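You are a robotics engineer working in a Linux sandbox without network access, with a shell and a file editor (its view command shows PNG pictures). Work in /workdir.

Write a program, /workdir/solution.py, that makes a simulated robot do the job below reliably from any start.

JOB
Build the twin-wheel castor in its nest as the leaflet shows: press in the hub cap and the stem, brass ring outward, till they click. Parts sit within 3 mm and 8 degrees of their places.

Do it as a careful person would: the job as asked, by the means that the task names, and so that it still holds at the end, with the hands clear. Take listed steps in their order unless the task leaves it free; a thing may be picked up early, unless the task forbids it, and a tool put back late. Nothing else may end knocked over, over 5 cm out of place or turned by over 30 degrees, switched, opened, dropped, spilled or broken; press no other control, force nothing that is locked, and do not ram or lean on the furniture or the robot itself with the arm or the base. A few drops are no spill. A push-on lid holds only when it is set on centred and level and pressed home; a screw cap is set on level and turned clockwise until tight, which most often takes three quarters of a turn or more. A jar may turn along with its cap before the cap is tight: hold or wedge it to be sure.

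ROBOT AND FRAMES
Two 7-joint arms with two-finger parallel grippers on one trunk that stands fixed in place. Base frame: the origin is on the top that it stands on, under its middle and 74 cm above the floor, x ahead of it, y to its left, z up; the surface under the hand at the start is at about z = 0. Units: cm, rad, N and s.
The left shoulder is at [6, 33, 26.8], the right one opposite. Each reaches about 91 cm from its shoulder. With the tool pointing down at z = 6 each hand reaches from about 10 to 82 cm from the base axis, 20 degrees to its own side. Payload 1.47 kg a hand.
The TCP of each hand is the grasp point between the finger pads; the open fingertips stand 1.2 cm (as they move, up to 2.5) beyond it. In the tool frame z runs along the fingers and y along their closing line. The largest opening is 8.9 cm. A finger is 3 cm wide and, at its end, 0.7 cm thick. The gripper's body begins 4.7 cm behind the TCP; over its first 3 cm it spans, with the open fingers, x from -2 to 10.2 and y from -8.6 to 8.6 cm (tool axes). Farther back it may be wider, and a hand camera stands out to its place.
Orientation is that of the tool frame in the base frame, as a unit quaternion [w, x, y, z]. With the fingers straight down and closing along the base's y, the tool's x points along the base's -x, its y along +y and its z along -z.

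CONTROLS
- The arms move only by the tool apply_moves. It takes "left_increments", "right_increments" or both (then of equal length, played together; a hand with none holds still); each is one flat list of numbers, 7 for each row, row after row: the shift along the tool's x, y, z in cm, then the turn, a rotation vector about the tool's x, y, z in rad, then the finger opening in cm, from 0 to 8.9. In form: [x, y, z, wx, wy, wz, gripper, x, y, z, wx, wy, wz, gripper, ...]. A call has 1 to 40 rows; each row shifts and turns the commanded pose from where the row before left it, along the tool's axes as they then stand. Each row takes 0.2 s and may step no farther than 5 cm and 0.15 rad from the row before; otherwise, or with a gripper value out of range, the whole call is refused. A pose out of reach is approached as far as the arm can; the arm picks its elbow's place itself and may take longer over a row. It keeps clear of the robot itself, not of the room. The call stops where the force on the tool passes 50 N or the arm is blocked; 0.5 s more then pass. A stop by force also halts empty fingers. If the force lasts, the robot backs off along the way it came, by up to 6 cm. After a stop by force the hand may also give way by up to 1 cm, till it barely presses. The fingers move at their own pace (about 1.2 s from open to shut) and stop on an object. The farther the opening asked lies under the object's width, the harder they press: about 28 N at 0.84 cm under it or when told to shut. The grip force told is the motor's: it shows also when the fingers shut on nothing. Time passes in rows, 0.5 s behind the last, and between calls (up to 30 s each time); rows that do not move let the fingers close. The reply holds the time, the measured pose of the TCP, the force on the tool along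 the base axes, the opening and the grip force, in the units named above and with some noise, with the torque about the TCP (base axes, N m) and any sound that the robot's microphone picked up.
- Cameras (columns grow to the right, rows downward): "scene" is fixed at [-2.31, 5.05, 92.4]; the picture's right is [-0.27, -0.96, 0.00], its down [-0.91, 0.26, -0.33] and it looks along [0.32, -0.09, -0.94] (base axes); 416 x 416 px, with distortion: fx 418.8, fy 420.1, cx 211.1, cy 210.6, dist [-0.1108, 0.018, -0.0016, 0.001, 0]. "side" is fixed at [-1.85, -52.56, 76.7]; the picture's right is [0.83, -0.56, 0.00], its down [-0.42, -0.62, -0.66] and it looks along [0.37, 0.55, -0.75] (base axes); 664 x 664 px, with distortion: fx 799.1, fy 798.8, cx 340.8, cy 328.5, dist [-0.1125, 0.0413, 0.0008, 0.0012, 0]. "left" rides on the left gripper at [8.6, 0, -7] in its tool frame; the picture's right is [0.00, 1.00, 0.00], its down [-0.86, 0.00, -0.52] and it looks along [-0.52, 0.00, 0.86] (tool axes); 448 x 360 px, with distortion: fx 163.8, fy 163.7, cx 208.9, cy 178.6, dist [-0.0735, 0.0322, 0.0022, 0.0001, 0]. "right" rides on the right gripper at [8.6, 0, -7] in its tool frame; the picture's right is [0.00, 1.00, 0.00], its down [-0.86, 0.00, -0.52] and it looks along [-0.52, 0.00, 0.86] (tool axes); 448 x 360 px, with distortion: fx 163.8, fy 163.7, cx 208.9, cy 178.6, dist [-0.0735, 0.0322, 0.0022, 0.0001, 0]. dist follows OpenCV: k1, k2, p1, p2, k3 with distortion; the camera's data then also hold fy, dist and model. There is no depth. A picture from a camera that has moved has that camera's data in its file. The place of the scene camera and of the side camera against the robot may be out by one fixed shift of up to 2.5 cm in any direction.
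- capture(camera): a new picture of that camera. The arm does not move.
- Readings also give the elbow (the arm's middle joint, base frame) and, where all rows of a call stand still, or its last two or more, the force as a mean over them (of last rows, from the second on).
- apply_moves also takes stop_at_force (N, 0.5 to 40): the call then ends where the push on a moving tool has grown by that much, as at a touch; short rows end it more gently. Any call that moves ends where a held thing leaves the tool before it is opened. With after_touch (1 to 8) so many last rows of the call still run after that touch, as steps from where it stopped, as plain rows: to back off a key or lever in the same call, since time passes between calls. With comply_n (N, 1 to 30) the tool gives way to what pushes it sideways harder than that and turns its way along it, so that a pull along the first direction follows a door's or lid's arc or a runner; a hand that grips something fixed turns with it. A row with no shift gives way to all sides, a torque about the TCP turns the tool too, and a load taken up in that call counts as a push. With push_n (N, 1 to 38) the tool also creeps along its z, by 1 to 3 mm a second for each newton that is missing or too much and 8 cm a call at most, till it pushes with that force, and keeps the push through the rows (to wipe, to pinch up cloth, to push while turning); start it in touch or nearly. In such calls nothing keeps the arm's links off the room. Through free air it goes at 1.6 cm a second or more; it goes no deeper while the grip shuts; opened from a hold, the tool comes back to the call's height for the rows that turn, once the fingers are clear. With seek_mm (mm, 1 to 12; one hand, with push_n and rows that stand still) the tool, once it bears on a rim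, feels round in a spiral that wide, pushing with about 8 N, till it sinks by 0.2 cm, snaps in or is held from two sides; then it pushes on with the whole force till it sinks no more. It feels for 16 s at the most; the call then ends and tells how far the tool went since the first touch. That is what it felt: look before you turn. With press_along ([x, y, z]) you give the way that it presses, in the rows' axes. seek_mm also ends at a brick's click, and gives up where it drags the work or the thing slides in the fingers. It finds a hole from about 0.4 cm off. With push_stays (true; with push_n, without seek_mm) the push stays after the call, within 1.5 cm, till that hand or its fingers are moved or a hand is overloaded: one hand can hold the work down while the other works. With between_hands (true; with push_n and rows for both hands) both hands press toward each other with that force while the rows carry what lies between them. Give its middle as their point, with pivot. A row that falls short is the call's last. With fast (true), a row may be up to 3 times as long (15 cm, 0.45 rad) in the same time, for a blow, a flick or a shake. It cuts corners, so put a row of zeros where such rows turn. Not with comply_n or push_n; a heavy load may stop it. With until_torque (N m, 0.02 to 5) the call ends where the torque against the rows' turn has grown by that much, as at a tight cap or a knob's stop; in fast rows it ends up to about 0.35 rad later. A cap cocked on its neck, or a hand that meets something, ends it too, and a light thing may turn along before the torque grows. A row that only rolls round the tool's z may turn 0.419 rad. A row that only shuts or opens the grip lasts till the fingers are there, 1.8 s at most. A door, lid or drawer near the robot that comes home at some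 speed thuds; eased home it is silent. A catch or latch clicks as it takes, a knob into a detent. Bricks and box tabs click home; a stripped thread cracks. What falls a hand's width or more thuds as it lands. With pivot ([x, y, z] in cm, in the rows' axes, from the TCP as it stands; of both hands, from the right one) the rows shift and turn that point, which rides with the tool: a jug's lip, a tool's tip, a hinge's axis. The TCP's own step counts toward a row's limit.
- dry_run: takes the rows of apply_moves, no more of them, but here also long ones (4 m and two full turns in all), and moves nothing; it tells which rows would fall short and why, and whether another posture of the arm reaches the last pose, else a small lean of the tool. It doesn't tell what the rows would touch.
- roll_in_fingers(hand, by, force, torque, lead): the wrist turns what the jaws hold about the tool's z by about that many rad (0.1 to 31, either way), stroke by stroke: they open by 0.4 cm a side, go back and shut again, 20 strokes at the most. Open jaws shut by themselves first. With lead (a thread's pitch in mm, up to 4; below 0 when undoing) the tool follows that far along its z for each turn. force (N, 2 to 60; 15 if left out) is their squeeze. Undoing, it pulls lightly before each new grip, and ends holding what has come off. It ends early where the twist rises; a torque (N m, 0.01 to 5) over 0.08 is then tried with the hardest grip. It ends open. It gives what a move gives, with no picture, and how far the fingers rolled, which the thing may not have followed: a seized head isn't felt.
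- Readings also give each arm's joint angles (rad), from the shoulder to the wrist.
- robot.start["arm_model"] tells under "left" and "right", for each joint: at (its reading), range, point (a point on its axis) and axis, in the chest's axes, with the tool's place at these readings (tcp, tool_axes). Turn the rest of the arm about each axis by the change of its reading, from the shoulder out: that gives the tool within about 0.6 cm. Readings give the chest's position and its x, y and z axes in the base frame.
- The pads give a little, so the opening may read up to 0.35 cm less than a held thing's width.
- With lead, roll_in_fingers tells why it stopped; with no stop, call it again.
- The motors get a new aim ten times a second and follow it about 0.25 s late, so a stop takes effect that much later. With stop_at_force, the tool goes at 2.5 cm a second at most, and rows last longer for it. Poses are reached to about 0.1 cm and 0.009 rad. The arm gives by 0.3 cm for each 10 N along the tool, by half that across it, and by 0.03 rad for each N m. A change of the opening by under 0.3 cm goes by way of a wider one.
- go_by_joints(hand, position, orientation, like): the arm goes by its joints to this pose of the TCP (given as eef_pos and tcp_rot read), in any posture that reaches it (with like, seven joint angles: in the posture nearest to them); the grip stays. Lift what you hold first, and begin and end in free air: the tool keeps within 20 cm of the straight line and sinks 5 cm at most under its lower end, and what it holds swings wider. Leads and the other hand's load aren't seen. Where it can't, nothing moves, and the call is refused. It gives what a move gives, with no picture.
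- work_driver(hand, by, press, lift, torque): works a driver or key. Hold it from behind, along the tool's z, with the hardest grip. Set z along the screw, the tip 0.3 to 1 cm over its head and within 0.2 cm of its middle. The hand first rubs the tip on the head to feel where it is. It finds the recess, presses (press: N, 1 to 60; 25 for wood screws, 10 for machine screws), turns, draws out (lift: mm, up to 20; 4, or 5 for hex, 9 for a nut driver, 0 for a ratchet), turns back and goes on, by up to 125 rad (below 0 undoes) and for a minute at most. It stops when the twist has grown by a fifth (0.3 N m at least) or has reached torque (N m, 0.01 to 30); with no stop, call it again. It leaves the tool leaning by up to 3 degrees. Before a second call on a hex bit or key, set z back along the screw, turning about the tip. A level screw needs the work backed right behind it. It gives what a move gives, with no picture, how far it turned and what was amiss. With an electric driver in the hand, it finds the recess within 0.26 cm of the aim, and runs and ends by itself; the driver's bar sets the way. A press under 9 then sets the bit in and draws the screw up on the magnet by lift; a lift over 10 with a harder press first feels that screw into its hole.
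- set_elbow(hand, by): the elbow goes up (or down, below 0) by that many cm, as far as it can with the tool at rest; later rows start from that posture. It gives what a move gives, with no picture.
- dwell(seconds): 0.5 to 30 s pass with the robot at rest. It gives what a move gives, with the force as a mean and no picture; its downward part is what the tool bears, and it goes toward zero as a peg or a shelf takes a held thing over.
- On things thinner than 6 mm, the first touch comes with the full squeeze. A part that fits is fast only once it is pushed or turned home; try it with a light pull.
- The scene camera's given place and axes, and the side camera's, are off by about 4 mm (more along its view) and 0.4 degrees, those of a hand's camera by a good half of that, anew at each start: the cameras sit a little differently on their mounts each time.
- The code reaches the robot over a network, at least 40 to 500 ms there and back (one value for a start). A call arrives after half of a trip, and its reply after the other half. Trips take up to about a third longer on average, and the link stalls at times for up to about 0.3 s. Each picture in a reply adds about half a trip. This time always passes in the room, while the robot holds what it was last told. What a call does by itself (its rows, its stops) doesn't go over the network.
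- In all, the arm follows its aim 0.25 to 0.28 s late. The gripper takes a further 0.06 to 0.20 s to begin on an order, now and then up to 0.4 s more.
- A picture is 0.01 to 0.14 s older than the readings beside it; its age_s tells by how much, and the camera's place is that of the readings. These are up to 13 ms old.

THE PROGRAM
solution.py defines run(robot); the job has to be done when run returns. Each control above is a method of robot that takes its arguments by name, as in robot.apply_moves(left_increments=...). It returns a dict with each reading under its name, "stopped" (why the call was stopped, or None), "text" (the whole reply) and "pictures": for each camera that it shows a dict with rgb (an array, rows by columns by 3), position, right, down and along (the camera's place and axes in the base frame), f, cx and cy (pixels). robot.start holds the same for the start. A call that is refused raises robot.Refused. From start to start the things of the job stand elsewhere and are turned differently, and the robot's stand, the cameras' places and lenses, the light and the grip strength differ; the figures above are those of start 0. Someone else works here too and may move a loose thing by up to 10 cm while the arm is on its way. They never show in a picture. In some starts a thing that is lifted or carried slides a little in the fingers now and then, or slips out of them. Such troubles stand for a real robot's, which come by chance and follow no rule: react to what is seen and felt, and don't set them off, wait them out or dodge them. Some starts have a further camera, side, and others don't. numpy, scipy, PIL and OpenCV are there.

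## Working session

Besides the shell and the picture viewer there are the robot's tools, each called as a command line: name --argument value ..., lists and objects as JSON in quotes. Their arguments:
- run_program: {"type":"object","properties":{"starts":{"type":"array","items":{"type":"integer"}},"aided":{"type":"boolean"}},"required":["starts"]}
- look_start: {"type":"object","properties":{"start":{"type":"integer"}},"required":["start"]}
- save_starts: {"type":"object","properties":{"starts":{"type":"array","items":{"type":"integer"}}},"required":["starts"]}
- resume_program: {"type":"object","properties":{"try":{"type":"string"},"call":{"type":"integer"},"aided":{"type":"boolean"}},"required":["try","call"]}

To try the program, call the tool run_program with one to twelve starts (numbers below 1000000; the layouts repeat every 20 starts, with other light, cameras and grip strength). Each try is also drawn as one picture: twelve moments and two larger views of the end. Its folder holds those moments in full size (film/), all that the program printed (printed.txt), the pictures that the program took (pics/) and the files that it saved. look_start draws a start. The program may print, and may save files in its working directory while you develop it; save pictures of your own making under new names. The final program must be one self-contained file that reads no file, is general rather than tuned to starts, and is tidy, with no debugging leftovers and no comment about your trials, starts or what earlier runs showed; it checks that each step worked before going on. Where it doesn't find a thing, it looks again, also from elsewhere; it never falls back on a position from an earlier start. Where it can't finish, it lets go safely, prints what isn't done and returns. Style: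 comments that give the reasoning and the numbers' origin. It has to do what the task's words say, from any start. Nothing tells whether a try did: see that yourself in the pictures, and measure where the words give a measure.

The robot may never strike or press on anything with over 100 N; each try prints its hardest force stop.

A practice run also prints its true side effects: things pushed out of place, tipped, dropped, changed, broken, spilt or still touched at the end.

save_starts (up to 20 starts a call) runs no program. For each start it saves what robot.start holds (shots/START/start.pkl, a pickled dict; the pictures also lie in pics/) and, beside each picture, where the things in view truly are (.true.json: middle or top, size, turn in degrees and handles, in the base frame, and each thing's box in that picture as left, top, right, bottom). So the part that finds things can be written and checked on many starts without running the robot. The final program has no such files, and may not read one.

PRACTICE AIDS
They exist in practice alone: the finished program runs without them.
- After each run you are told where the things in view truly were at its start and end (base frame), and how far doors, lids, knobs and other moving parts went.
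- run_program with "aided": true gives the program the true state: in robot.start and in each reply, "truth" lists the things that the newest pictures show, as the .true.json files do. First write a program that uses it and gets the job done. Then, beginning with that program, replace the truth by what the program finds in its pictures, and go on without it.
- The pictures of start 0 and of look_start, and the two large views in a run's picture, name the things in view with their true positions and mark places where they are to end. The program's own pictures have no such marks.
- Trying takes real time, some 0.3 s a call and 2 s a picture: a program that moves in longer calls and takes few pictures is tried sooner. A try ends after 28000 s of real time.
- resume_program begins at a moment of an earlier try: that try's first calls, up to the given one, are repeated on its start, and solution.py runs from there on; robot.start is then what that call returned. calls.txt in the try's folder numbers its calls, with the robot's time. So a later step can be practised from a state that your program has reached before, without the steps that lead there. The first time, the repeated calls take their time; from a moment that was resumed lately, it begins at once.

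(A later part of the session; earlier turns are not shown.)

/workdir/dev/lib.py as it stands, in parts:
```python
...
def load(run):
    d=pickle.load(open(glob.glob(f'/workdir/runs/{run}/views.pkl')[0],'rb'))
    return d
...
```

```bash
cd /workdir; cat src/b_shapes.py src/c_view.py
```

```text
# -------------------------------------------------------------------- shapes
# Sizes were measured in calibrated close-ups.  Each shape has its own frame,
# which in the finished castor is turned like the nest's.  The nest's frame has
# its origin on the table under the pocket, the post on +y, the cradle on -y.

PLATE_TOP = 1.2
PLATE_MIDDLE = np.array([0.4, -0.4])
PLATE_HALF = np.array([4.8, 6.6])
SCREWS = at_height(PLATE_MIDDLE + np.array([[1, 1], [1, -1], [-1, -1], [-1, 1]]) * [3.74, 5.46], PLATE_TOP)
POST = (-1.2, 1.2, 2.7, 3.95, PLATE_TOP + 4.0)          # x from, x to, y from, y to, top
CRADLE = (-0.15, 3.75, -4.3, -3.3, PLATE_TOP + 2.4)

PIN_LENGTH, PIN_HEAD, PIN_RADIUS = 5.9, 0.4, 0.4
WHEEL_HEIGHT, FORK_HEIGHT, CAP_HEIGHT = 1.5, 1.8, 1.1
STEM_HALF, STEM_RADIUS, STEM_AXIS = 2.25, 0.55, 0.7      # it lies on a flat of its collar
COLLAR_HALF, RING_AT, RING_HALF = 0.3, -1.53, 0.15
SOCKET_X, SOCKET_Y = 1.8, -4.4                           # the socket's mouth in the fork's frame

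LEAFLET_WIDTH, LEAFLET_HEIGHT, LEAFLET_RUN, LEAFLET_DEPTH = 42.0, 26.5, 14.0, 19.3

# What rises from the inside of an edge to its outside, as weights on red, green and blue.
LIGHTER = np.array([0.25, 0.5, 0.25])
GREENER = np.array([-1.5, 3.0, -1.5])
LESS_BLUE = np.array([0.7, 0.3, -1.0])
LESS_BRASS = np.array([-1.2, -0.3, 1.5])


# How the fingers take a part: the point between the pads, the part's width there, the tool's
# headings for the left arm and the right (None: any), and how far off the pads' middle the point may be.
Grip = namedtuple("Grip", "at width headings play")
ACROSS, LENGTHWISE = (np.pi / 2, -np.pi / 2), (0.0, np.pi)

# A piece of a part's skin that shows a cue: points, and at each the normal times the area it stands for.
Skin = namedtuple("Skin", "cue points areas")


def face(cue, outline, z, up, inner=0.0, weight=1.0):
    """A level face inside an outline, from the share `inner` of the way out from its middle."""
    middle, points, areas = outline.mean(0), [], []
    spokes = outline - middle
    wedges = np.abs(np.sum(spokes * np.roll(spokes, 1, 0)[:, ::-1] * [1, -1], 1)) / 2
    bounds = np.linspace(inner, 1, int(3 * (1 - inner)) + 2)
    for low, high in zip(bounds, bounds[1:]):
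        points.append(at_height(middle + spokes * (low + high) / 2, z))
        areas.append(np.outer(wedges * (high ** 2 - low ** 2) * weight, up * UP))
    return Skin(cue, np.vstack(points), np.vstack(areas))


def wall(cue, outline, low, high, weight=1.0):
    """The upright wall along an outline."""
    points, normals = outline
    count = max(2, int((high - low) / 0.5))
    area = np.linalg.norm(points[1] - points[0]) * (high - low) / count * weight
    return Skin(cue, np.vstack([at_height(points, z) for z in np.linspace(low, high, 2 * count + 1)[1::2]]),
                np.tile(at_height(normals * area, 0.0), (count, 1)))


class Edges:
    """Points on a shape's visible edges, with their tangents and outward directions."""

    def __init__(self, points, tangents, outward, colour, rim):
        self.points, self.tangents, self.outward = points, tangents, outward
        self.colour = np.broadcast_to(colour, points.shape)
        self.rim = np.broadcast_to(rim, len(points))     # part of the outer silhouette?

    def __add__(self, other):
        return Edges(*(np.concatenate([mine, getattr(other, name)]) for name, mine in vars(self).items()))

    def only(self, chosen):
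        return Edges(*(values[chosen] for values in vars(self).values()))


def level_edge(outline, z, colour, rim=False):
    points, normals = outline
    return Edges(at_height(points, z), at_height(normals[:, ::-1] * [-1, 1], 0.0),
                 at_height(normals, 0.0), colour, rim)


def silhouette(outline, profile, eye, colour):
    """Silhouette of an upright prism whose wall follows (inset, height) pairs, seen from eye."""
    points, normals = outline
    inset, height = np.array(profile).T
    out = np.sum((points - eye[:2]) * normals, 1)[:, None] - inset
    level = np.argmax(out / np.maximum(eye[2] - height, 0.1), axis=1)
    return level_edge((points - inset[level, None] * normals, normals), height[level], colour, True)


def filleted(height, foot, top):
    """The wall profile of a prism whose lower and upper edges are rounded by these radii."""
    angles = np.linspace(0, np.pi / 2, 5)
    return ([(foot * (1 - np.sin(a)), foot * (1 - np.cos(a))) for a in angles]
            + [(top * (1 - np.cos(a)), height - top * (1 - np.sin(a))) for a in angles])


class Plate:
    name, cue, yaws = "nest", "grey", np.radians(np.arange(-30, 31, 3))
    outline = rounded_outline(PLATE_MIDDLE + np.array([[1, -1], [1, 1], [-1, 1], [-1, -1]]) * PLATE_HALF,
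                              [0.6] * 4, 0.6)
    middle, radius = np.r_[PLATE_MIDDLE, 0.6], 8.0
    body = np.vstack([patch(*(PLATE_MIDDLE[0] + PLATE_HALF[0] * np.array([-1, 1])),
                            *(PLATE_MIDDLE[1] + PLATE_HALF[1] * np.array([-1, 1])), PLATE_TOP, 0.45),
                      block(*POST), block(*CRADLE)])

    def edges(self, eye):
        return silhouette(self.outline, filleted(PLATE_TOP, 0.0, 0.08), eye, GREENER)


class Wheel:
    name, cue, yaws = "wheel", "dark", [0.0]
    outline = circle(2.5, 48)
    middle, radius, body = np.array([0, 0, 0.75]), 2.5, solid(outline[0], WHEEL_HEIGHT)
    grip, spare_grips = Grip((0, 0, 0.7), 5.0, None, 0.9), []
    skins = [face("dark", circle(2.45, 14)[0], WHEEL_HEIGHT, 1), face("dark", circle(2.45, 14)[0], 0.0, -1),
             wall("dark", circle(2.5, 18), 0.05, WHEEL_HEIGHT - 0.05)]

    def edges(self, eye):
        # The black hub inside the grey tyre gives the sharpest circle.
        return (silhouette(self.outline, filleted(WHEEL_HEIGHT, 0.25, 0.25), eye, GREENER)
                + level_edge(circle(2.05, 64), WHEEL_HEIGHT, LIGHTER))


class Fork:
    name, cue, yaws = "fork", "dark", np.radians(np.arange(0, 360, 8))
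    outline = rounded_outline([(2.9, -4.4), (2.9, 0.35), (1.0, 1.85), (-1.9, 1.85), (-1.9, -1.0),
                               (0.75, -2.8), (0.75, -4.4)], [0.1, 0.7, 0.7, 0.7, 0.7, 0.05, 0.1], 0.3)
    middle, radius, body = np.array([0.7, -0.9, 0.9]), 3.0, solid(outline[0], FORK_HEIGHT)
    grip = Grip((0.5, -0.3, 0.7), 4.8, ACROSS, 0.9)      # on its two parallel sides
    spare_grips = [Grip((0.8, -1.28, 0.7), 6.25, LENGTHWISE, 0.5), Grip((1.82, -4.4, 0.7), 2.15, ACROSS, 0.0)]
    skins = [face("dark", outline[0][::3], FORK_HEIGHT, 1), face("dark", outline[0][::3], 0.0, -1),
             wall("dark", (outline[0][::3], outline[1][::3]), 0.0, FORK_HEIGHT)]

    def edges(self, eye):
        return (silhouette(self.outline, filleted(FORK_HEIGHT, 0.08, 0.08), eye, LIGHTER)
                + level_edge(circle(0.43, 20), FORK_HEIGHT, LIGHTER))


class Cap:
    name, cue, yaws = "hub cap", "blue", [0.0]
    outline = circle(1.2, 40)
    middle, radius, body = np.array([0, 0, 0.55]), 1.2, solid(outline[0], CAP_HEIGHT)
    grip, spare_grips = Grip((0, 0, 0.65), 2.4, None, 1.0), []
    skins = [face("blue", circle(1.1, 10)[0], CAP_HEIGHT, 1), face("blue", circle(1.2, 10)[0], 0.0, -1),
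             wall("blue", circle(1.2, 16), 0.0, CAP_HEIGHT - 0.1),
             face("bore", circle(0.3, 4)[0], 0.0, -1, weight=4), face("plain", circle(0.3, 4)[0], CAP_HEIGHT, 1, weight=4)]

    def edges(self, eye):
        return silhouette(self.outline, filleted(CAP_HEIGHT, 0.05, 0.25), eye, LESS_BLUE)


class Pin:
    name, cue, yaws = "axle pin", "blue", [0.0]
    outline = circle(1.2, 40)
    middle, radius = np.array([0, 0, 0.2]), 1.2
    body = np.vstack([solid(outline[0], PIN_HEAD), column(0, 0, PIN_RADIUS, PIN_LENGTH)[::5]])
    grip, spare_grips = Grip((0, 0, 3.85), 0.8, None, 0.9), []          # the upper 2.5 cm of the shank
    skins = [face("blue", circle(1.2, 10)[0], PIN_HEAD, 1, 0.4), face("blue", circle(1.2, 10)[0], 0.0, -1),
             wall("blue", circle(1.2, 16), 0.0, PIN_HEAD), wall("steel", circle(PIN_RADIUS, 8), 0.9, PIN_LENGTH, 0.6)]

    def edges(self, eye):
        # The head's wall is dark; the blue ends at the foot of its rounded edge.
        rim = level_edge(self.outline, PIN_HEAD - 0.1, LESS_BLUE, True)
        # Leave out the stretch of the head that the shank hides.
        sight = eye - rim.points
        t = np.clip(-np.sum(rim.points[:, :2] * sight[:, :2], 1) / np.sum(sight[:, :2] ** 2, 1),
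                    0, PIN_LENGTH / abs(eye[2]))
        return rim.only(np.linalg.norm(rim.points[:, :2] + t[:, None] * sight[:, :2], axis=1) > PIN_RADIUS + 0.15)


class Stem:
    """Lies along y, the plain end on +y and the brass ring on -y; the origin is under the collar."""
    name, cue, yaws = "stem", "grey", np.radians(np.arange(0, 360, 8))
    middle, radius = np.array([0, 0, STEM_AXIS]), 1.6
    body = np.vstack([patch(-half, half, -length, length, STEM_AXIS + side * height) for side in (1, -1) for
                      half, length, height in ((STEM_RADIUS, STEM_HALF, STEM_RADIUS), (0.8, COLLAR_HALF, STEM_AXIS))])
    grip = Grip((0, -1.9, 0.65), 1.1, ACROSS, 0.0)       # the ring end, the pads' edges just behind the collar
    spare_grips = [Grip((0, y, 0.65), 1.1, ACROSS, 0.0) for y in (1.9, 2.9, -2.9)]
    spare_grips += [Grip((0, 0, 0.65), 2 * STEM_HALF, LENGTHWISE, 1.0)]
    skins = [wall("steel", circle(STEM_RADIUS, 8), -STEM_HALF, STEM_HALF),
             wall("brass", circle(STEM_RADIUS, 8), RING_AT - RING_HALF, RING_AT + RING_HALF, 2)]
    # The skins were made upright; the stem lies along y.
    skins = [Skin(cue, points[:, [0, 2, 1]] + [0, 0, STEM_AXIS], areas[:, [0, 2, 1]]) for cue, points, areas in skins]

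    def edges(self, eye):
        axis = np.array([0.0, 1.0, 0.0])
        facing = unit((eye - self.middle) * [1, 0, 1])
        side = np.cross(axis, facing)

        def arc(y, radius, angles, outward, colour, rim):
            radial = np.outer(np.cos(angles), facing) + np.outer(np.sin(angles), side)
            return Edges(self.middle + y * axis + radius * radial, np.cross(axis, radial),
                         np.tile(outward * axis, (len(angles), 1)), colour, rim)

        stations = np.r_[np.linspace(-1.9, -0.6, 7), np.linspace(0.6, 1.8, 7)]
        edges = arc(RING_AT + RING_HALF, STEM_RADIUS, np.linspace(-1, 1, 7), 1, LESS_BRASS, False)
        edges += arc(RING_AT - RING_HALF, STEM_RADIUS, np.linspace(-1, 1, 7), -1, LESS_BRASS, False)
        for sign in (1, -1):
            edges += Edges(self.middle + np.outer(stations, axis) + sign * STEM_RADIUS * side,
                           np.tile(axis, (len(stations), 1)), np.tile(sign * side, (len(stations), 1)),
                           GREENER, True)
            # The silhouette of an end is its upper rim, or its lower one where the end face shows.
            lower = np.pi if sign * eye[1] > STEM_HALF else 0.0
            edges += arc(sign * STEM_HALF, 0.38, lower + np.linspace(-0.8, 0.8, 5), sign, GREENER, True)
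        return edges


PLATE, WHEEL, FORK, CAP, PIN, STEM = Plate(), Wheel(), Fork(), Cap(), Pin(), Stem()


# ------------------------------------------------------------------- the hand

CAMERA_ON_TOOL = Pose((8.6, 0, -7.0), np.array([[0, -0.8552, -0.5183], [1, 0, 0], [0, -0.5183, 0.8552]]))
WIDEST = 8.9


def finger_reach(opening):
    """How far the tips stand beyond the TCP: they swing on 5.5 cm links, 1.2 cm open, 2.5 cm shut."""
    return np.sqrt(5.5 ** 2 - (opening / 2 - 0.9) ** 2) - 3.0


def hand_boxes(opening, shut=None):
    """The hand as boxes in the tool frame: x from, x to, |y| from, |y| to, lowest z.

    With `shut`, the boxes hold all that the fingers sweep as they close to that width.
    """
    shut = opening if shut is None else shut
    pad, tip = opening / 2, finger_reach(shut)
    return np.array([(-1.5, 1.5, shut / 2, pad + 0.7, tip),          # the thin end of a finger
                     (-1.5, 1.5, pad, pad + 1.4, tip - 0.8),         # the rest of it
                     (-1.5, 1.5, pad, pad + 3.2, tip - 4.2),         # its knuckle
                     (-1.0, 1.0, pad, pad + 5.2, tip - 5.8),         # its link
                     (-2.7, 2.7, 0.0, 5.4, -4.5),                    # body
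                     (-3.9, 3.9, 0.0, 5.4, -7.5),
                     (-5.8, 0.0, 0.0, 1.6, -7.9),                    # box on its back
                     (3.0, 11.0, 0.0, 1.7, -6.3),                    # camera
                     (-6.0, 6.0, 0.0, 3.5, -16.0),                   # wrist, which is round
                     (-3.5, 3.5, 0.0, 6.0, -16.0)])


def clearance(tool, boxes, points):
    """Least distance from boxes on the tool to some points; each box reaches back without end."""
    local = tool.inv(points)
    x, y, z = local[(abs(local[:, 0]) < 14) & (abs(local[:, 1]) < 13)].T[:, :, None]
    x0, x1, y0, y1, lowest = boxes.T
    gaps = np.stack([np.maximum(x0 - x, x - x1), np.maximum(y0 - abs(y), abs(y) - y1), z - lowest])
    return np.min(np.linalg.norm(np.maximum(gaps, 0), axis=0) + np.minimum(gaps.max(0), 0), initial=9.0)


def height_of(tool, boxes):
    """How far boxes on the tool are above the table."""
    return min(tool(np.c_[boxes[:, side], np.zeros(len(boxes)), boxes[:, 4]])[:, 2].min() for side in (0, 1))


# ------------------------------------------------------------------- pictures

def sample(image, pixels):
    """Bilinear values of an image at an array of (column, row) places."""
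    where = pixels.reshape(-1, 2).T[::-1]
    planes = image.reshape(image.shape[:2] + (-1,))
    values = [ndimage.map_coordinates(planes[..., k], where, order=1, mode="nearest") for k in range(planes.shape[2])]
    return np.stack(values, -1).reshape(pixels.shape[:-1] + image.shape[2:])


class View:
    """A hand camera's picture, with the tool pose at which it was taken."""

    def __init__(self, picture, tool, opening, mount):
        self.tool, self.opening = tool, opening
        self.focal = np.array([picture["f"], picture.get("fy", picture["f"])])
        self.centre = np.array([picture["cx"], picture["cy"]]) - 0.5    # pixel middles at whole numbers
        self.dist = np.array(picture.get("dist", np.zeros(5)), float)
        self.remount(mount)
        rgb = np.asarray(picture["rgb"], np.float32)
        lens = np.array([[self.focal[0], 0, self.centre[0]], [0, self.focal[1], self.centre[1]], [0, 0, 1]])
        pixels = np.float32(np.dstack(np.meshgrid(np.arange(rgb.shape[1]), np.arange(rgb.shape[0]))))
        self.rays = cv2.undistortPoints(pixels.reshape(-1, 1, 2), lens, self.dist, P=lens).reshape(pixels.shape)
        self.open_view = self._clear_of_hand(rgb.shape[:2])
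        self._compare_with_table(rgb)

    def remount(self, mount):
        self.camera = self.tool @ CAMERA_ON_TOOL @ Pose.nudge(mount)

    def project(self, points):
        local = (np.asarray(points, float) - self.camera.pos) @ self.camera.rot
        depth = np.maximum(local[..., 2], 0.05)
        x, y = np.clip(local[..., 0] / depth, -3, 3), np.clip(local[..., 1] / depth, -3, 3)
        k1, k2, p1, p2, k3 = self.dist
        r2 = x * x + y * y
        gain = 1 + r2 * (k1 + r2 * (k2 + r2 * k3))
        return np.stack([x * gain + 2 * p1 * x * y + p2 * (r2 + 2 * x * x),
                         y * gain + p1 * (r2 + 2 * y * y) + 2 * p2 * x * y], -1) * self.focal + self.centre

    def scale(self, point):
        """Pixels per cm at a point."""
        return self.focal[0] / max((point - self.camera.pos) @ self.camera.rot[:, 2], 1.0)

    def sees(self, pixels):
        return sample(self.open_view, pixels) > 0.5

    def clear_of(self, things, grow=0):
        """The open view less the outlines of some convex point sets."""
        usable = self.open_view.copy()
        for points in things:
            usable[self.hull(points, grow)] = 0
        return usable

    def hull(self, points, grow=0):
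        """Mask of the convex hull of those of the points that lie before the camera."""
        local = self.camera.inv(points)
        local = local[local[:, 2] > 0.5]
        mask = np.zeros(self.rays.shape[:2], np.uint8)
        if len(local):
            # Straight edges are drawn without distortion, and the mask is then bent like the picture.
            corners = np.round(local[:, :2] / local[:, 2:] * self.focal + self.centre).astype(np.int32)
            canvas = np.zeros(np.add(mask.shape, 60), np.uint8)
            cv2.fillConvexPoly(canvas, cv2.convexHull(corners + 30), 1)
            mask = cv2.remap(canvas, self.rays + 30, None, cv2.INTER_NEAREST)
        return cv2.dilate(mask, np.ones((2 * grow + 1,) * 2, np.uint8)) > 0

    def _clear_of_hand(self, size):
        clear = np.zeros(size, bool)
        clear[2:int(self.centre[1] + 0.66 * self.focal[1]), 2:-2] = True    # lower down is the hand's body
        for x0, x1, y0, y1, tip in hand_boxes(self.opening)[:3]:
            for sign in (1, -1):
                corners = [(x, sign * y, z) for x in (x0, x1) for y, z in
                           ((y0, tip), (y1, tip), (y0, -6.0), (y1 + 1.5, -6.0))]
                clear &= ~self.hull(self.tool(corners), 1)
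        return clear.astype(np.float32)

    def _compare_with_table(self, rgb):
        """Cues that ignore exposure, colour cast and shadow: log colour ratios against the green top."""
        logs = np.log(cv2.GaussianBlur(rgb, (0, 0), 0.8) + 6)
        green = logs @ np.float32([-0.5, 1, -0.5])
        clear = self.open_view > 0
        # Grey things are 0.15 to 0.2 less green than the top, which is the greenest large area.
        table = clear & (green > np.percentile(green[clear], 85) - 0.075)
        typical = np.median(logs[table], axis=0)
        weight = table.astype(np.float32)
        local = ((cv2.GaussianBlur(logs * weight[..., None], (0, 0), 14) + 0.02 * typical)
                 / (cv2.GaussianBlur(weight, (0, 0), 14)[..., None] + 0.02))
        ratio = logs - local
        blue = np.clip((ratio[..., 2] - ratio[..., 0] - 0.15) / 0.5, 0, 1)
        grey = np.clip(ratio @ np.float32([0.5, -1, 0.5]) / 0.16, 0, 1)
        # The walls of black parts mirror the green, but are darker than any shadow.
        black = np.clip((-ratio.mean(2) - 0.4) / 0.4, 0, 1) * (1 - blue)
        # White balance: the top gets its colour under neutral light.
        self.image = rgb * (np.float32([0.90, 1.12, 0.97]) / np.maximum(np.exp(typical) - 6, 10))
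        brass = np.clip((self.image @ np.float32(-LESS_BRASS) / (self.image.mean(2) + 0.1) - 0.1) / 0.3, 0, 1)
        # Bright steel has no colour of its own, but differs from the median of its surroundings.
        thin = np.abs(logs - np.log(cv2.medianBlur(rgb.astype(np.uint8), 23) + 6.0)).max(2)
        self.cues = {"blue": blue, "grey": grey * (1 - blue), "dark": np.maximum(black, grey * (1 - blue)),
                     "dim": np.clip((-ratio.mean(2) - 0.15) / 0.3, 0, 1) * (1 - blue),
                     "brass": brass, "thin": np.clip(thin / 0.2, 0, 1).astype(np.float32)}

    def in_picture(self, edges, pose):
        """Pixel places and outward unit normals of a shape's edges."""
        points = pose(edges.points)
        pixels = self.project(points)
        along = unit(self.project(points + 0.02 * edges.tangents @ pose.rot.T) - pixels)
        normals = along[:, ::-1] * [1, -1]
        outward = self.project(points + 0.02 * edges.outward @ pose.rot.T) - pixels
        return pixels, normals * np.where(np.sum(normals * outward, 1) < 0, -1, 1)[:, None]

    def trace(self, shape, pose, reach):
        """Finds each edge point's colour step within `reach` pixels along its normal.

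        Returns the edges in sight, where their steps lie, their normals and which were found.
        """
        edges = shape.edges(pose.inv(self.camera.pos))
        pixels, normals = self.in_picture(edges, pose)
        seen = self.sees(pixels + normals) & self.sees(pixels - normals)
        edges, pixels, normals = edges.only(seen), pixels[seen], normals[seen]
        offsets = np.arange(-reach - 1.5, reach + 1.6, 0.5)
        lines = pixels[:, None] + offsets[:, None] * normals[:, None]
        across = 0.7 * (normals[:, ::-1] * [1, -1])[:, None]
        colours = sum(sample(self.image, lines + k * across) for k in (-1, 0, 1)) / 3
        profile = np.einsum("nsc,nc->ns", colours, edges.colour)
        slope = profile[:, 4:] + profile[:, 3:-1] - profile[:, 1:-3] - profile[:, :-4]
        offsets = offsets[2:-2]
        best = 1 + np.argmax((slope * np.exp(-0.3 * (offsets / reach) ** 2))[:, 1:-1], axis=1)
        before, peak, after = (slope[np.arange(len(best)), best + k] for k in (-1, 0, 1))
        shift = offsets[best] + 0.5 * np.clip(0.5 * (before - after) / np.minimum(before - 2 * peak + after, -1e-6), -1, 1)
        found = (peak > 0.05) & (peak >= np.maximum(before, after) - 0.01)
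        return edges, pixels + shift[:, None] * normals, normals, found


def fit(view, shape, place, start, spread, reaches=(3.0, 2.0, 1.5)):
    """Adjusts the parameters of place(parameters) -> Pose till the shape's edges meet the picture's.

    `spread` is how far each parameter is expected to lie from `start`.  Returns the
    parameters and the share of the edge points in sight that agree within 0.8 pixel.
    """
    start = values = np.array(start, float)
    agreement = 0.0
    for reach in reaches:
        edges, targets, normals, found = view.trace(shape, place(values), reach)
        if found.sum() < 10:
            return values, 0.0

        def misses(trial):
            return np.sum((view.project(place(trial)(edges.points)) - targets) * normals, 1)[found]

        def cost(trial):
            # Cauchy weighting, so that glints and neighbours count little.
            miss = misses(trial) / (0.25 * reach)
            return np.r_[np.sign(miss) * np.sqrt(np.log1p(miss ** 2)), (trial - start) / spread]

        values = least_squares(cost, values, method="lm", x_scale=np.array(spread, float), max_nfev=60).x
        agreement = np.sum(np.abs(misses(values)) < 0.8) / len(found)
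    return values, agreement
```

```bash
cd /workdir; cat src/d_find.py src/f_calib.py; ls dev; cat dev/mk.sh dev/main.py dev/drop.py dev/x9.py dev/notes.sh
```

```text
# ------------------------------------------------------------ finding things

ON_ITS_BACK = 2.5                                # the tilt beyond which a part counts as upside down


class Sighting:
    """A shape's placement, how well it fitted, and the pixels per cm at which it was seen."""

    def __init__(self, shape, pose, quality, scale):
        self.shape, self.pose, self.quality, self.scale = shape, pose, quality, scale

    @property
    def middle(self):
        return self.pose(self.shape.middle)

    @property
    def body(self):
        return self.pose(self.shape.body)

    @property
    def tilt(self):
        """How far the part is tipped over, and the tool's heading at which pitching up would right it."""
        axis = self.pose.rot[:, 1 if self.shape is STEM else 2]
        if self.shape is WHEEL and axis[2] < 0:
            axis = -axis                         # both faces are alike
        tilt = abs(np.arcsin(axis[2])) if self.shape is STEM else np.arccos(axis[2])
        if self.shape is FORK and tilt > ON_ITS_BACK:
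            axis = self.pose.rot[:, 1]           # over its neck's end, held by its parallel sides
        return tilt, np.arctan2(-axis[1], -axis[0])

    def overlaps(self, other):
        return np.linalg.norm((self.middle - other.middle)[:2]) < 0.75 * (self.shape.radius + other.shape.radius)


def contrast(view, shape, pose, shifts, usable):
    """For each pixel shift of the silhouette: how much more of the shape's cue lies inside than outside."""
    edges = shape.edges(pose.inv(view.camera.pos))
    pixels, normals = view.in_picture(edges.only(edges.rim), pose)
    step = max(2.0, 0.3 * view.scale(pose.pos)) * normals
    inner, outer = pixels - step + shifts[:, None], pixels + step + shifts[:, None]
    cue = view.cues[shape.cue]
    seen = sample(usable, inner) * sample(usable, outer)
    return np.sum((sample(cue, inner) - sample(cue, outer)) * seen, 1) / np.maximum(seen.sum(1), 0.6 * len(pixels))


def locate(view, shape, around, within, usable=None, yaws=None, z=0.0):
    """The best placement of a shape that lies flat with its middle about `within` of `around`."""
    usable = view.open_view if usable is None else usable
    centre = np.r_[around[:2], z + shape.middle[2]]
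    count = int(np.ceil(within / 0.25))
    grid = patch(-within, within, -within, within, 0.0, within / count)
    shifts = view.project(centre + grid) - view.project(centre)
    best = (-np.inf, None)
    for yaw in shape.yaws if yaws is None else yaws:
        pose = Pose.flat(0, 0, yaw)
        pose = pose.moved(centre - pose(shape.middle))
        scores = contrast(view, shape, pose, shifts, usable)
        if shape is STEM:
            scores += 0.5 * brassiness(view, pose, shifts)
        if scores.max() > best[0]:
            best = (scores.max(), np.r_[(pose.pos + grid[scores.argmax()])[:2], yaw])
    spread = (0.3, 0.3, 0.1 if len(shape.yaws) > 1 else 1e-4)
    reach = float(np.clip(0.3 * view.scale(centre), 1.5, 4.0))
    values, agreement = fit(view, shape, lambda v: Pose.flat(*v, z), best[1], spread, (reach, 2.0, 1.5))
    pose = Pose.flat(*values, z)
    quality = contrast(view, shape, pose, np.zeros((1, 2)), usable)[0] * (1 + agreement) / 2
    if shape is STEM:
        quality += brassiness(view, pose)[0]
    return Sighting(shape, pose, quality, view.scale(centre))


def brassiness(view, pose, shifts=np.zeros((1, 2))):
    """How much yellower a stem is at its ring's place than at the same place on its other end."""
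    def yellow(y):
        colour = sample(view.image, view.project(pose([(x, y, STEM_AXIS + 0.5) for x in (-0.2, 0, 0.2)]))
                        + shifts[:, None]).mean(1)
        return -(colour @ LESS_BRASS) / (colour.mean(1) + 0.1)
    return np.clip(yellow(RING_AT) - yellow(-RING_AT), -0.5, 0.5)


def has_shank(view, pose):
    """Whether a blue disc is the pin's head: the shank cuts a notch into it and differs from both flanks."""
    def blue(points):
        return sample(view.cues["blue"], view.project(points))

    def axis(low, high):
        return pose(at_height(np.zeros((12, 2)), np.linspace(low, high, 12)))

    disc = np.percentile(blue(pose(at_height(circle(0.8, 12)[0], PIN_HEAD))), 70)
    notch = 1 - blue(axis(0.55, 1.1)).mean() / max(disc, 0.1)
    side = unit(np.cross(view.camera.pos - pose.pos, pose.rot[:, 2]) + 1e-6)
    lanes = sample(view.image, view.project(axis(2.0, PIN_LENGTH)[:, None] + np.outer([-0.9, -0.2, 0, 0.2, 0.9], side)))
    apart = np.minimum(*(np.linalg.norm(lanes[:, 1:4] - lanes[:, k, None], axis=2) for k in (0, 4))).max(1)
    return notch + 1.5 * min(np.mean(apart * (1 - blue(axis(2.0, PIN_LENGTH)))), 0.3) > 0.7


class TopMap:
    """The table top as a grid of 0.25 cm cells, onto which a picture's cues can be laid."""
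    CELL = 0.25
    x, y = np.meshgrid(np.arange(0, 66, CELL), np.arange(-56, 56, CELL), indexing="ij")

    @classmethod
    def of(cls, view, images, z):
        pixels = view.project(np.stack([cls.x, cls.y, np.full_like(cls.x, z)], -1)).astype(np.float32)
        return [cv2.remap(image, pixels[..., 0], pixels[..., 1], cv2.INTER_LINEAR) for image in images]

    @classmethod
    def mean_over(cls, values, weight, region, least):
        """At each cell, the weighted mean of the values over region(dx, dy) about it."""
        span = np.arange(-96, 97) * cls.CELL
        kernel = region(*np.meshgrid(span, span, indexing="ij")).astype(np.float32)
        rows, columns = (np.abs(np.nonzero(kernel.any(axis))[0] - 96).max() for axis in (1, 0))
        kernel = kernel[96 - rows:97 + rows, 96 - columns:97 + columns] / kernel.sum()
        total, share = (cv2.filter2D(image, -1, kernel, borderType=cv2.BORDER_CONSTANT)
                        for image in (values * weight, weight))
        return total / np.maximum(share, least)

    @classmethod
    def peaks(cls, score, floor, count):
        found = np.argwhere((score == ndimage.maximum_filter(score, 9)) & (score > floor))
        found = found[np.argsort(-score[tuple(found.T)])][:count]
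        return [np.array([cls.x[i, j], cls.y[i, j]]) for i, j in found]


def find_nest(view):
    """The plate is the one grey rectangle of its size with green all round it."""
    grey, seen = TopMap.of(view, (view.cues["grey"], view.open_view), PLATE_TOP)
    score = (TopMap.mean_over(grey, seen, lambda x, y: (abs(x) < 4) & (abs(y) < 5.8), 0.9)
             - TopMap.mean_over(grey, seen, lambda x, y: abs(np.maximum(abs(x) - 4.8, abs(y) - 6.6) - 1.2) < 0.6, 0.5))
    found = [locate(view, PLATE, peak, 1.5) for peak in TopMap.peaks(score, 0.35, 3)]
    return max(found, key=lambda sighting: sighting.quality, default=None)


def find_leaflet(views, nest):
    """The middle of the leaflet's foot: a 42 cm line with green before it and paper behind."""
    grey = seen = 0
    for view in views:
        cue, weight = TopMap.of(view, (view.cues["grey"], view.clear_of([nest(PLATE.body)], 1)), 0.0)
        grey, seen = grey + cue * weight, seen + weight
    grey, seen = grey / np.maximum(seen, 1e-3), np.minimum(seen, 1) * (TopMap.x > 20)
    best = (0.35, None)
    for yaw in np.radians(np.arange(-30, 31, 1.5)):
        def strip(near, far, inner, outer):
            def region(x, y):
                depth, aside = x * np.cos(yaw) + y * np.sin(yaw), abs(y * np.cos(yaw) - x * np.sin(yaw))
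                return (depth > near) & (depth < far) & (aside >= inner) & (aside < outer)
            return TopMap.mean_over(grey, seen, region, 0.5)
        half = LEAFLET_WIDTH / 2
        score = strip(0, 1.2, 0, half) - strip(-1.2, 0, 0, half) - 0.1 * strip(0, 1.2, half, half + 2)
        if score.max() > best[0]:
            best = (score.max(), Pose.flat(*TopMap.peaks(score, 0, 1)[0], yaw))
    return best[1]


def leaflet_points(pose):
    """The leaning face and the stand behind it, taken 1 cm wider at each end."""
    half = LEAFLET_WIDTH / 2 + 1
    points = patch(0, LEAFLET_DEPTH, -half, half, 0.0, 0.7)
    points[:, 2] = LEAFLET_HEIGHT * np.minimum(points[:, 0] / LEAFLET_RUN, 1) + 0.3
    return pose(points)


def find_parts(view, hidden):
    """Every loose part that lies in a picture outside the convex point sets `hidden`."""
    usable, sightings = view.clear_of(hidden), []
    for cue, radius, shapes, floor in (("blue", 1.0, (CAP, PIN), 0.25), ("dark", 2.0, (WHEEL, FORK), 0.35),
                                       ("grey", 1.0, (STEM,), 0.12)):
        values, seen = TopMap.of(view, (view.cues[cue], usable), 0.7)
        score = (TopMap.mean_over(values, seen, lambda x, y: np.hypot(x, y) < radius, 0.8)
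                 - TopMap.mean_over(values, seen, lambda x, y: abs(np.hypot(x, y) - radius - 1.8) < 0.5, 0.5))
        for peak in TopMap.peaks(score, floor, 10):
            if any(np.linalg.norm(peak - known.middle[:2]) < known.shape.radius + 0.3 for known in sightings):
                continue
            best = identify(view, [locate(view, shape, peak, 1.0, usable) for shape in shapes])
            if best.quality > LEAST_QUALITY[best.shape] and not any(best.overlaps(known) for known in sightings):
                sightings.append(best)
    return sightings


def identify(view, guesses):
    """Chooses among the shapes that were fitted to one spot."""
    by_shape = {guess.shape: guess for guess in guesses}
    if PIN in by_shape:
        # Pin head and cap are the same blue disc; the shank tells them apart.
        return by_shape[PIN if has_shank(view, by_shape[PIN].pose) else CAP]
    return max(guesses, key=lambda guess: guess.quality)


LEAST_QUALITY = {PLATE: 0.4, WHEEL: 0.4, FORK: 0.4, CAP: 0.35, PIN: 0.3, STEM: 0.3}



# ------------------------------------------------------ finding a fallen part

def evidence(view, scene):
    """For each cue of a skin, a picture of how much speaks for it (1) or against it (-1)."""
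    cues, on_plate = view.cues, view.hull(scene.plate, 1)
    # The cap's bore is a small dark spot in the blue.
    bore = cv2.morphologyEx(view.image[..., 2], cv2.MORPH_BLACKHAT, np.ones((11, 11))) / 0.4
    # On the plate, which is grey itself, greyness tells nothing.
    shares = {"blue": cues["blue"], "brass": 2 * cues["brass"], "bore": bore, "plain": 1 - bore,
              "dark": np.where(on_plate, cues["dim"], cues["dark"]),
              "steel": np.where(on_plate, cues["thin"] * (1 - cues["blue"]), 1.4 * cues["grey"])}
    usable = view.clear_of(scene.hidden() + [part.body for part in scene.later_parts()], 1)
    return {cue: (2 * np.clip(share, 0, 1) - 1) * usable for cue, share in shares.items()}


def colour_spots(views, shape, scene):
    """Places, at any height up to the top of the work, that have a part's main cue in all views."""
    cue = shape.skins[0].cue
    radius = {"dark": 1.8, "blue": 0.7, "steel": 0.7}[cue]
    pictures = [evidence(view, scene)[cue] for view in views]
    heights, scores = np.arange(0.8, 8, 0.7), []
    for z in heights:
        maps = [TopMap.of(view, [picture], z)[0] for view, picture in zip(views, pictures)]
        # One view alone doesn't tell the height, so it counts less than two that agree.
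        mean = np.sum(maps, axis=0) / np.maximum(np.count_nonzero(maps, axis=0), 3).astype(np.float32)
        inside, around = (TopMap.mean_over(mean, np.ones_like(mean), region, 1.0) for region in
                          (lambda x, y: np.hypot(x, y) < radius, lambda x, y: abs(np.hypot(x, y) - radius - 2.5) < 0.5))
        scores.append(np.minimum(inside, -around) * scene.may_lie(TopMap.x, TopMap.y, z))
    scores = np.array(scores)
    return [np.r_[peak, heights[scores[:, TopMap.x[:, 0] == peak[0], TopMap.y[0] == peak[1]].argmax()]]
            for peak in TopMap.peaks(scores.max(0), 0.05, 4)]


def any_pose(views, shape, around, scene):
    """Breeds random poses till a part's skin covers most of its cues in every view; gives a Sighting."""
    pictures = [evidence(view, scene) for view in views]

    def score(places, turns):
        matrices, covered, shown = turns.as_matrix(), 0, 0
        for cue, points, areas in shape.skins:
            points = places[:, None] + np.einsum("nij,kj->nki", matrices, points - shape.middle)
            for view, picture in zip(views, pictures):
                facing = np.maximum(np.einsum("ni,nij->nj", unit(view.camera.pos - places), matrices) @ areas.T, 0)
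                values = np.where(points[..., 2] < -0.15, -3, sample(picture[cue], view.project(points)))
                covered, shown = covered + np.sum(facing * values, 1), shown + facing.sum(1)
        return covered, covered / shown

    def breed(seed):
        random = np.random.default_rng(seed)
        places = around + random.normal(0, 0.5 * shape.radius + 0.5 * shape.middle[2], (2000, 3))
        turns = Rotation.from_quat(random.normal(size=(2000, 4)))
        for spread in np.geomspace(0.5, 0.03, 18):
            parents = np.tile(np.argsort(-score(places, turns)[0])[:50], 6)
            change = random.normal(0, spread, (len(parents), 6)) * (np.arange(len(parents)) >= 50)[:, None]
            places, turns = places[parents] + change[:, :3], Rotation.from_rotvec(change[:, 3:]) * turns[parents]
        covered, share = score(places[:1], turns[:1])
        pose = Pose(places[0], turns[0].as_matrix()) @ Pose(-shape.middle)
        return covered[0], Sighting(shape, pose, share[0], views[0].scale(around))

    return max(map(breed, range(5)), key=lambda result: result[0])[1]


# ---------------------------------------------------------------- calibration

def screw_in(view, point):
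    """Pixel place of the dark cross of the screw near a point, or None."""
    span = np.arange(-24, 25) / 24                                   # 24 samples a cm
    grid = point + np.stack([*np.meshgrid(span, span, indexing="ij"), np.zeros((49, 49))], -1)
    pixels = view.project(grid)
    if not view.sees(pixels[12:-12, 12:-12]).all():
        return None
    light = sample(view.image, pixels) @ LIGHTER
    dark = (ndimage.gaussian_filter(light, 5) - ndimage.gaussian_filter(light, 2.2)) / light.mean()
    i, j = np.array(np.unravel_index(dark[14:-14, 14:-14].argmax(), (21, 21))) + 14
    if dark[i, j] < 0.01 or dark[i, j] < dark[i - 1:i + 2, j - 1:j + 2].max():
        return None
    steps = [0.5 * (a - c) / (a - 2 * b + c) for a, b, c in (dark[i - 1:i + 2, j], dark[i, j - 1:j + 2])]
    return view.project(grid[i, j] + np.r_[steps, 0] / 24)


def calibrate(views, nest):
    """Camera mount and nest pose that make the plate's screws agree in views from all sides.

    Returns them with the number of screw sightings that agree within 0.6 pixel.
    """
    guesses = [locate(view, PLATE, nest(PLATE.middle), 1.5).pose for view in views]
    values = np.r_[np.zeros(6), nest.pos[:2], nest.yaw]
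    for _ in range(2):
        sightings = [(view, screw, screw_in(view, guess(screw))) for view, guess in zip(views, guesses)
                     for screw in SCREWS]
        sightings = [sighting for sighting in sightings if sighting[2] is not None]
        if len(sightings) < 6:
            return values[:6], nest, 0

        def misses(trial):
            for view in views:
                view.remount(trial[:6])
            pose = Pose.flat(*trial[6:])
            return np.array([view.project(pose(screw)) - pixel for view, screw, pixel in sightings])

        def cost(trial, noise):
            miss = misses(trial).ravel() / noise
            return np.r_[np.sign(miss) * np.sqrt(4 * np.log1p(miss ** 2 / 4)), trial[:6] / MOUNT_SPREAD]

        for noise in (2.0, 0.5, 0.15):
            values = least_squares(cost, values, args=(noise,), method="lm").x
        errors = np.linalg.norm(misses(values), axis=1)
        guesses = [Pose.flat(*values[6:])] * len(views)
    calibrate.errors = errors  #DEV
    return values[:6], guesses[0], int(np.sum(errors < 0.6))


MOUNT_SPREAD = np.array([0.25, 0.25, 0.3, 0.004, 0.004, 0.004])     # "a good half" of 4 mm and 0.4 degrees
ba0.py
ba1.py
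base0.py
cases.py
corr0r.npy
drop.py
e_drop.py
exp1.py
exp2.py
exp3.py
exp4.py
geo.py
inhand.sh
lib.py
main.py
mk.sh
notes.sh
rec.py
sheet.py
show.py
sub.py
t_any.py
t_bias.py
t_blue.py
t_c.py
t_cradle.py
t_cue.py
t_f.py
t_hand.py
t_mask.py
t_sag.py
t_survey.py
t_tr.py
x1.py
x10.py
x2.py
x3.py
x4.py
x5.py
x6.py
x7.py
x8.py
x9.py
#!/bin/sh
# dev build: sources + recorder + an experiment
cd /workdir; cat dev/main.py dev/drop.py > dev/x9.py; cat src/[a-y]_*.py dev/rec.py dev/$1 > solution.py; python3 -c "import solution; print('import ok')"; rm -rf __pycache__; python3 -m pyflakes solution.py 2>/dev/null | head

def note(*a): REC.note(*a)
def tag(t): REC.tag = t; REC.note('=====', t)
_run = run; _init = Job.__init__
def __init__(self, robot): _init(self, robot); REC.arms = list(self.arms)
Job.__init__ = __init__
def run(robot):
    global REC
    REC = Recorder(robot); REC.tag = 'survey'
    try: _run(REC)
    except Exception: print(_tb.format_exc()[-700:])
    REC.save(mounts={a.side: a.mount for a in REC.arms}, nests={a.side: a.nest and (a.nest.pos, a.nest.yaw) for a in REC.arms})

TRUE_NAMES={PIN:'axle pin',WHEEL:'tyred wheel',FORK:'castor fork',CAP:'hub cap',STEM:'castor stem'}
TRUE_MID={PIN:(0,0,2.95),WHEEL:(0,0,0.75),FORK:(0.5,-1.27,0.9),CAP:(0,0,0.55),STEM:(0,0,0.7)}
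def true_hold(hold,*more):
    T=[t for t in (REC.truth or []) if t['name']==TRUE_NAMES[hold.shape]]
    if not T: return note('inhand',*more)
    m=(hold.place)(TRUE_MID[hold.shape]); t=min(T,key=lambda t:np.linalg.norm(t['centre']-m))
    note('inhand', hold.shape.name, ((t['centre']-m)@hold.arm.tool.rot).round(2), 'tilt', t['tilt'], *more)
def true_stray(part,n):
    T=[t for t in (REC.truth or []) if t['name']==TRUE_NAMES[part.shape]]
    m=part.pose(TRUE_MID[part.shape]); t=min(T,key=lambda t:np.linalg.norm(t['centre']-m),default=None)
    note('stray',part.shape.name,'v',len(REC.views)-n,n,'q',round(part.quality,2),m.round(1),'tilt',round(np.degrees(part.tilt[0])),'true',t and (t['centre'],t['tilt']))

# dev only: lets each part fall once, at a random place on the way or over the nest
_ins = Job.insert; _dropped = set()
def insert(self, step, strict):
    k = self.scene.done
    if k not in _dropped and k in DROP:
        _dropped.add(k); hold, arm = self.hold, self.hold.arm
        rng = np.random.default_rng(int(abs(REC.start['left_eef_pos'][0]) * 1000) + k + SEED)
        a = rng.uniform(0, 6.28); r = rng.uniform(*RADIUS)
        place = arm.nest @ Pose((r * np.cos(a), r * np.sin(a) - (4 if step.shape is STEM else 0), 8.3 if step.shape not in (PIN,) else 6.0))
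        self.follow(arm, self.route(arm, hold.tool_for(place) @ Pose(rot=turn([0, rng.uniform(-1, 1) * LEAN, 0])), self.lifted(8.3)))
        note('DROP', step.shape.name, place.pos.round(1)); arm.grip(arm.width + 2); arm.grip(0); hold.check()
    return _ins(self, step, strict)
Job.insert = insert
DROP, SEED, RADIUS, LEAN = range(6), 0, (1, 8), 0.35

def note(*a): REC.note(*a)
def tag(t): REC.tag = t; REC.note('=====', t)
_run = run; _init = Job.__init__
def __init__(self, robot): _init(self, robot); REC.arms = list(self.arms)
Job.__init__ = __init__
def run(robot):
    global REC
    REC = Recorder(robot); REC.tag = 'survey'
    try: _run(REC)
    except Exception: print(_tb.format_exc()[-700:])
    REC.save(mounts={a.side: a.mount for a in REC.arms}, nests={a.side: a.nest and (a.nest.pos, a.nest.yaw) for a in REC.arms})

TRUE_NAMES={PIN:'axle pin',WHEEL:'tyred wheel',FORK:'castor fork',CAP:'hub cap',STEM:'castor stem'}
TRUE_MID={PIN:(0,0,2.95),WHEEL:(0,0,0.75),FORK:(0.5,-1.27,0.9),CAP:(0,0,0.55),STEM:(0,0,0.7)}
def true_hold(hold,*more):
    T=[t for t in (REC.truth or []) if t['name']==TRUE_NAMES[hold.shape]]
    if not T: return note('inhand',*more)
    m=(hold.place)(TRUE_MID[hold.shape]); t=min(T,key=lambda t:np.linalg.norm(t['centre']-m))
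    note('inhand', hold.shape.name, ((t['centre']-m)@hold.arm.tool.rot).round(2), 'tilt', t['tilt'], *more)
def true_stray(part,n):
    T=[t for t in (REC.truth or []) if t['name']==TRUE_NAMES[part.shape]]
    m=part.pose(TRUE_MID[part.shape]); t=min(T,key=lambda t:np.linalg.norm(t['centre']-m),default=None)
    note('stray',part.shape.name,'v',len(REC.views)-n,n,'q',round(part.quality,2),m.round(1),'tilt',round(np.degrees(part.tilt[0])),'true',t and (t['centre'],t['tilt']))

# dev only: lets each part fall once, at a random place on the way or over the nest
_ins = Job.insert; _dropped = set()
def insert(self, step, strict):
    k = self.scene.done
    if k not in _dropped and k in DROP:
        _dropped.add(k); hold, arm = self.hold, self.hold.arm
        rng = np.random.default_rng(int(abs(REC.start['left_eef_pos'][0]) * 1000) + k + SEED)
        a = rng.uniform(0, 6.28); r = rng.uniform(*RADIUS)
        place = arm.nest @ Pose((r * np.cos(a), r * np.sin(a) - (4 if step.shape is STEM else 0), 8.3 if step.shape not in (PIN,) else 6.0))
        self.follow(arm, self.route(arm, hold.tool_for(place) @ Pose(rot=turn([0, rng.uniform(-1, 1) * LEAN, 0])), self.lifted(8.3)))
        note('DROP', step.shape.name, place.pos.round(1)); arm.grip(arm.width + 2); arm.grip(0); hold.check()
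    return _ins(self, step, strict)
Job.insert = insert
DROP, SEED, RADIUS, LEAN = range(6), 0, (1, 8), 0.35
#!/bin/sh
cd /workdir/runs; for d in $1*; do echo "== $d"; grep '^#' $d/log.txt | grep -v '=====' | grep -E "${2:-.}" | cut -c3-170; done
```

```bash
cd /workdir; cat dev/rec.py | head -80; python3 - <<'E'
import pickle
s=pickle.load(open('shots/0/start.pkl','rb'))
import pprint
pprint.pprint(s['arm_model'],width=170)
E
grep -n -i "dry_run" runs/027_start11/log.txt | head -5; grep -m3 -A6 "fall short" runs/027_start11/log.txt | cut -c1-700
```

```text
# ---- dev only: records every call
import pickle as _pk, traceback as _tb
class Recorder:
    def __init__(s, robot):
        s._r = robot; s.start = robot.start; s.Refused = robot.Refused; s.n = 0
        s.f = open('log.txt', 'w'); s.truth = robot.start.get('truth'); s.views = []; s.last = robot.start; s.tag = ''; s.side = 'left'
    def note(s, *a):
        s.f.write('# ' + ' '.join(str(x) for x in a) + '\n'); s.f.flush()
    def __getattr__(s, name):
        fn = getattr(s._r, name)
        def call(**kw):
            r = fn(**kw); s.n += 1
            if r.get('truth'): s.truth = r['truth']
            side = 'left' if 'left_increments' in kw else 'right' if 'right_increments' in kw else kw.get('camera', kw.get('hand', getattr(s, 'side', 'left')))
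            s.side = side
            opts = {k[:7]: v for k, v in kw.items() if 'increments' not in k and k not in ('seconds','camera')}
            inc = kw.get(side + '_increments')
            line = f"{s.n} {name[:5]} {side[0]} {opts if opts else ''}"
            if inc is not None:
                a = np.array(inc).reshape(-1, 7); line += f" {len(a)}r d{a[:, :3].sum(0).round(2).tolist()} g{a[-1, 6]:.1f}"
            if side + '_eef_pos' in r:
                s.last = r
                w, x, y, z = r[side + '_tcp_rot']; R = Rotation.from_quat([x, y, z, w]).as_matrix()
                line += f" t{r['time_s']} p{r[side + '_eef_pos']} yaw{np.degrees(Pose(rot=R).yaw):.1f} z{R[:2, 2].round(3).tolist()} F{r.get(side + '_mean force', r[side + '_wrist_force'])} T{r[side + '_wrist_torque']} w{r[side + '_width']} f{r[side + '_finger_force']} j7 {r[side + '_joint angles'][6]:.2f}"
            known = ('eef_pos', 'tcp_rot', 'wrist_', 'width', 'finger_force', 'joint angles', 'elbow', 'chest', 'time_s', 'mean force', 'joints allow', 'stops so far', 'stopped in row')
            extra = [l for l in r['text'].split('\n') if l.strip() and not any(k in l.split(':')[0] for k in known)]
            if name == 'capture':
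                s.views.append(dict(n=s.n, side=side, pic=r['pictures'][side], reading={k: v for k, v in s.last.items() if k not in ('pictures', 'truth', 'text', 'arm_model')}, truth=r.get('truth'), tag=getattr(s, 'tag', '')))
                extra = [f'view {len(s.views) - 1}']
            s.f.write(line + (f" STOP {r['stopped'].split(':',1)[-1][:60]}" if r['stopped'] else '') + (' | ' + ' | '.join(extra) if extra else '') + '\n'); s.f.flush()
            return r
        return call
    def save(s, **more):
        _pk.dump(dict(views=s.views, **more), open('views.pkl', 'wb'))
{'left': {'at': [0.56671, -0.16825, 0.12409, 1.93505, 0.02112, 1.37357, -2.45725],
          'axis': [[0.0, 0.0, -1.0],
                   [0.5368, 0.8437, 0.0],
                   [0.1413, -0.0899, -0.9859],
                   [0.6357, 0.7717, 0.0207],
                   [-0.7595, 0.6204, 0.1958],
                   [0.6326, 0.7745, 0.0],
                   [0.0, 0.0, 1.0]],
          'point': [[6.0, 33.0, 0.0], [6.0, 33.0, 0.0], [1.86, 35.63, 28.89], [5.84, 32.33, 29.76], [32.93, 9.99, 30.65], [32.93, 9.99, 30.65], [38.81, 5.19, 20.95]],
          'range': [[-3.05433, 3.05433], [-2.02458, 2.05949], [-3.05433, 3.05433], [-0.05236, 3.15905], [-3.05433, 3.05433], [-1.65806, 3.10669], [-3.05433, 3.05433]],
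          'slides': [False, False, False, False, False, False, False],
          'tcp': [38.81, 5.19, 5.97],
          'tool_axes': [[-1.0, 0.0005, 0.0], [0.0005, 1.0, 0.0], [0.0, 0.0, -1.0]]},
 'right': {'at': [1.18176, -0.79866, -0.87773, 2.34363, -0.59271, 1.4104, -2.55115],
           'axis': [[0.0, 0.0, 1.0],
                    [-0.9253, 0.3793, 0.0],
                    [-0.2717, -0.6629, 0.6977],
                    [-0.3875, 0.739, 0.5512],
                    [0.8204, 0.5492, -0.1595],
                    [-0.5563, 0.831, -0.0004],
                    [0.0003, -0.0002, -1.0]],
           'point': [[6.0, -33.0, 0.0],
                     [6.0, -33.0, 0.0],
                     [-1.96, -52.42, 20.45],
                     [2.66, -51.79, 22.85],
                     [34.02, -36.01, 23.73],
                     [34.02, -36.01, 23.73],
                     [40.34, -31.78, 14.03]],
           'range': [[-3.05433, 3.05433], [-2.02458, 2.05949], [-3.05433, 3.05433], [-0.05236, 3.15905], [-3.05433, 3.05433], [-1.65806, 3.10669], [-3.05433, 3.05433]],
           'slides': [False, False, False, False, False, False, False],
           'tcp': [40.34, -31.78, -0.95],
           'tool_axes': [[-1.0, 0.0004, -0.0003], [0.0004, 1.0, -0.0002], [0.0003, -0.0002, -1.0]]}}
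151 dry_r r  13r d[21.89, -3.46, 13.53] g7.0 | right hand would fall short: row 11, 12 (row 11: joint 2, 4 at its end (1 is at the shoulder); short by 2.1 cm and 0.0 rad; another posture of the arm reaches the last pose)
152 dry_r r  26r d[21.11, 1.24, 13.55] g7.0 | right hand would fall short: row 24, 25 (row 24: joint 2, 4 at its end (1 is at the shoulder); short by 1.7 cm and 0.0 rad; another posture of the arm reaches the last pose)
153 dry_r r  26r d[20.74, -0.83, 13.55] g7.0 | right hand would fall short: row 24, 25 (row 24: joint 2, 4 at its end (1 is at the shoulder); short by 1.7 cm and 0.0 rad; another posture of the arm reaches the last pose)
154 dry_r r  13r d[21.14, -5.93, 13.53] g7.0 | right hand would fall short: row 11, 12 (row 11: joint 2, 4 at its end (1 is at the shoulder); short by 1.9 cm and 0.0 rad; another posture of the arm reaches the last pose)
155 dry_r r  26r d[20.41, 3.46, 13.55] g7.0 | right hand would fall short: row 24, 25 (row 24: joint 2, 4 at its end (1 is at the shoulder); short by 1.7 cm and 0.0 rad; another posture of the arm reaches the last pose)
156 dry_r r  26r d[19.84, -0.44, 13.55] g7.0 | right hand would fall short: row 24, 25 (row 24: joint 2, 4 at its end (1 is at the shoulder); short by 1.8 cm and 0.0 rad; another posture of the arm reaches the last pose)
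157 dry_r r  13r d[22.22, -0.9, 13.53] g7.0 | right hand would fall short: row 11, 12, 13 (row 11: the arm would meet the robot's body; short by 4.2 cm and 0.0 rad; another posture of the arm reaches the last pose)
158 dry_r r  26r d[22.2, -0.85, 13.55] g7.0 | right hand would fall short: row 24, 25 (row 24: joint 2, 4 at its end (1 is at the shoulder); short by 1.9 cm and 0.0 rad; another posture of the arm reaches the last pose)
159 dry_r r  26r d[22.2, -0.87, 13.55] g7.0 | right hand would fall short: row 24, 25 (row 24: joint 2, 4 at its end (1 is at the shoulder); short by 1.7 cm and 0.0 rad; another posture of the arm reaches the last pose)
```

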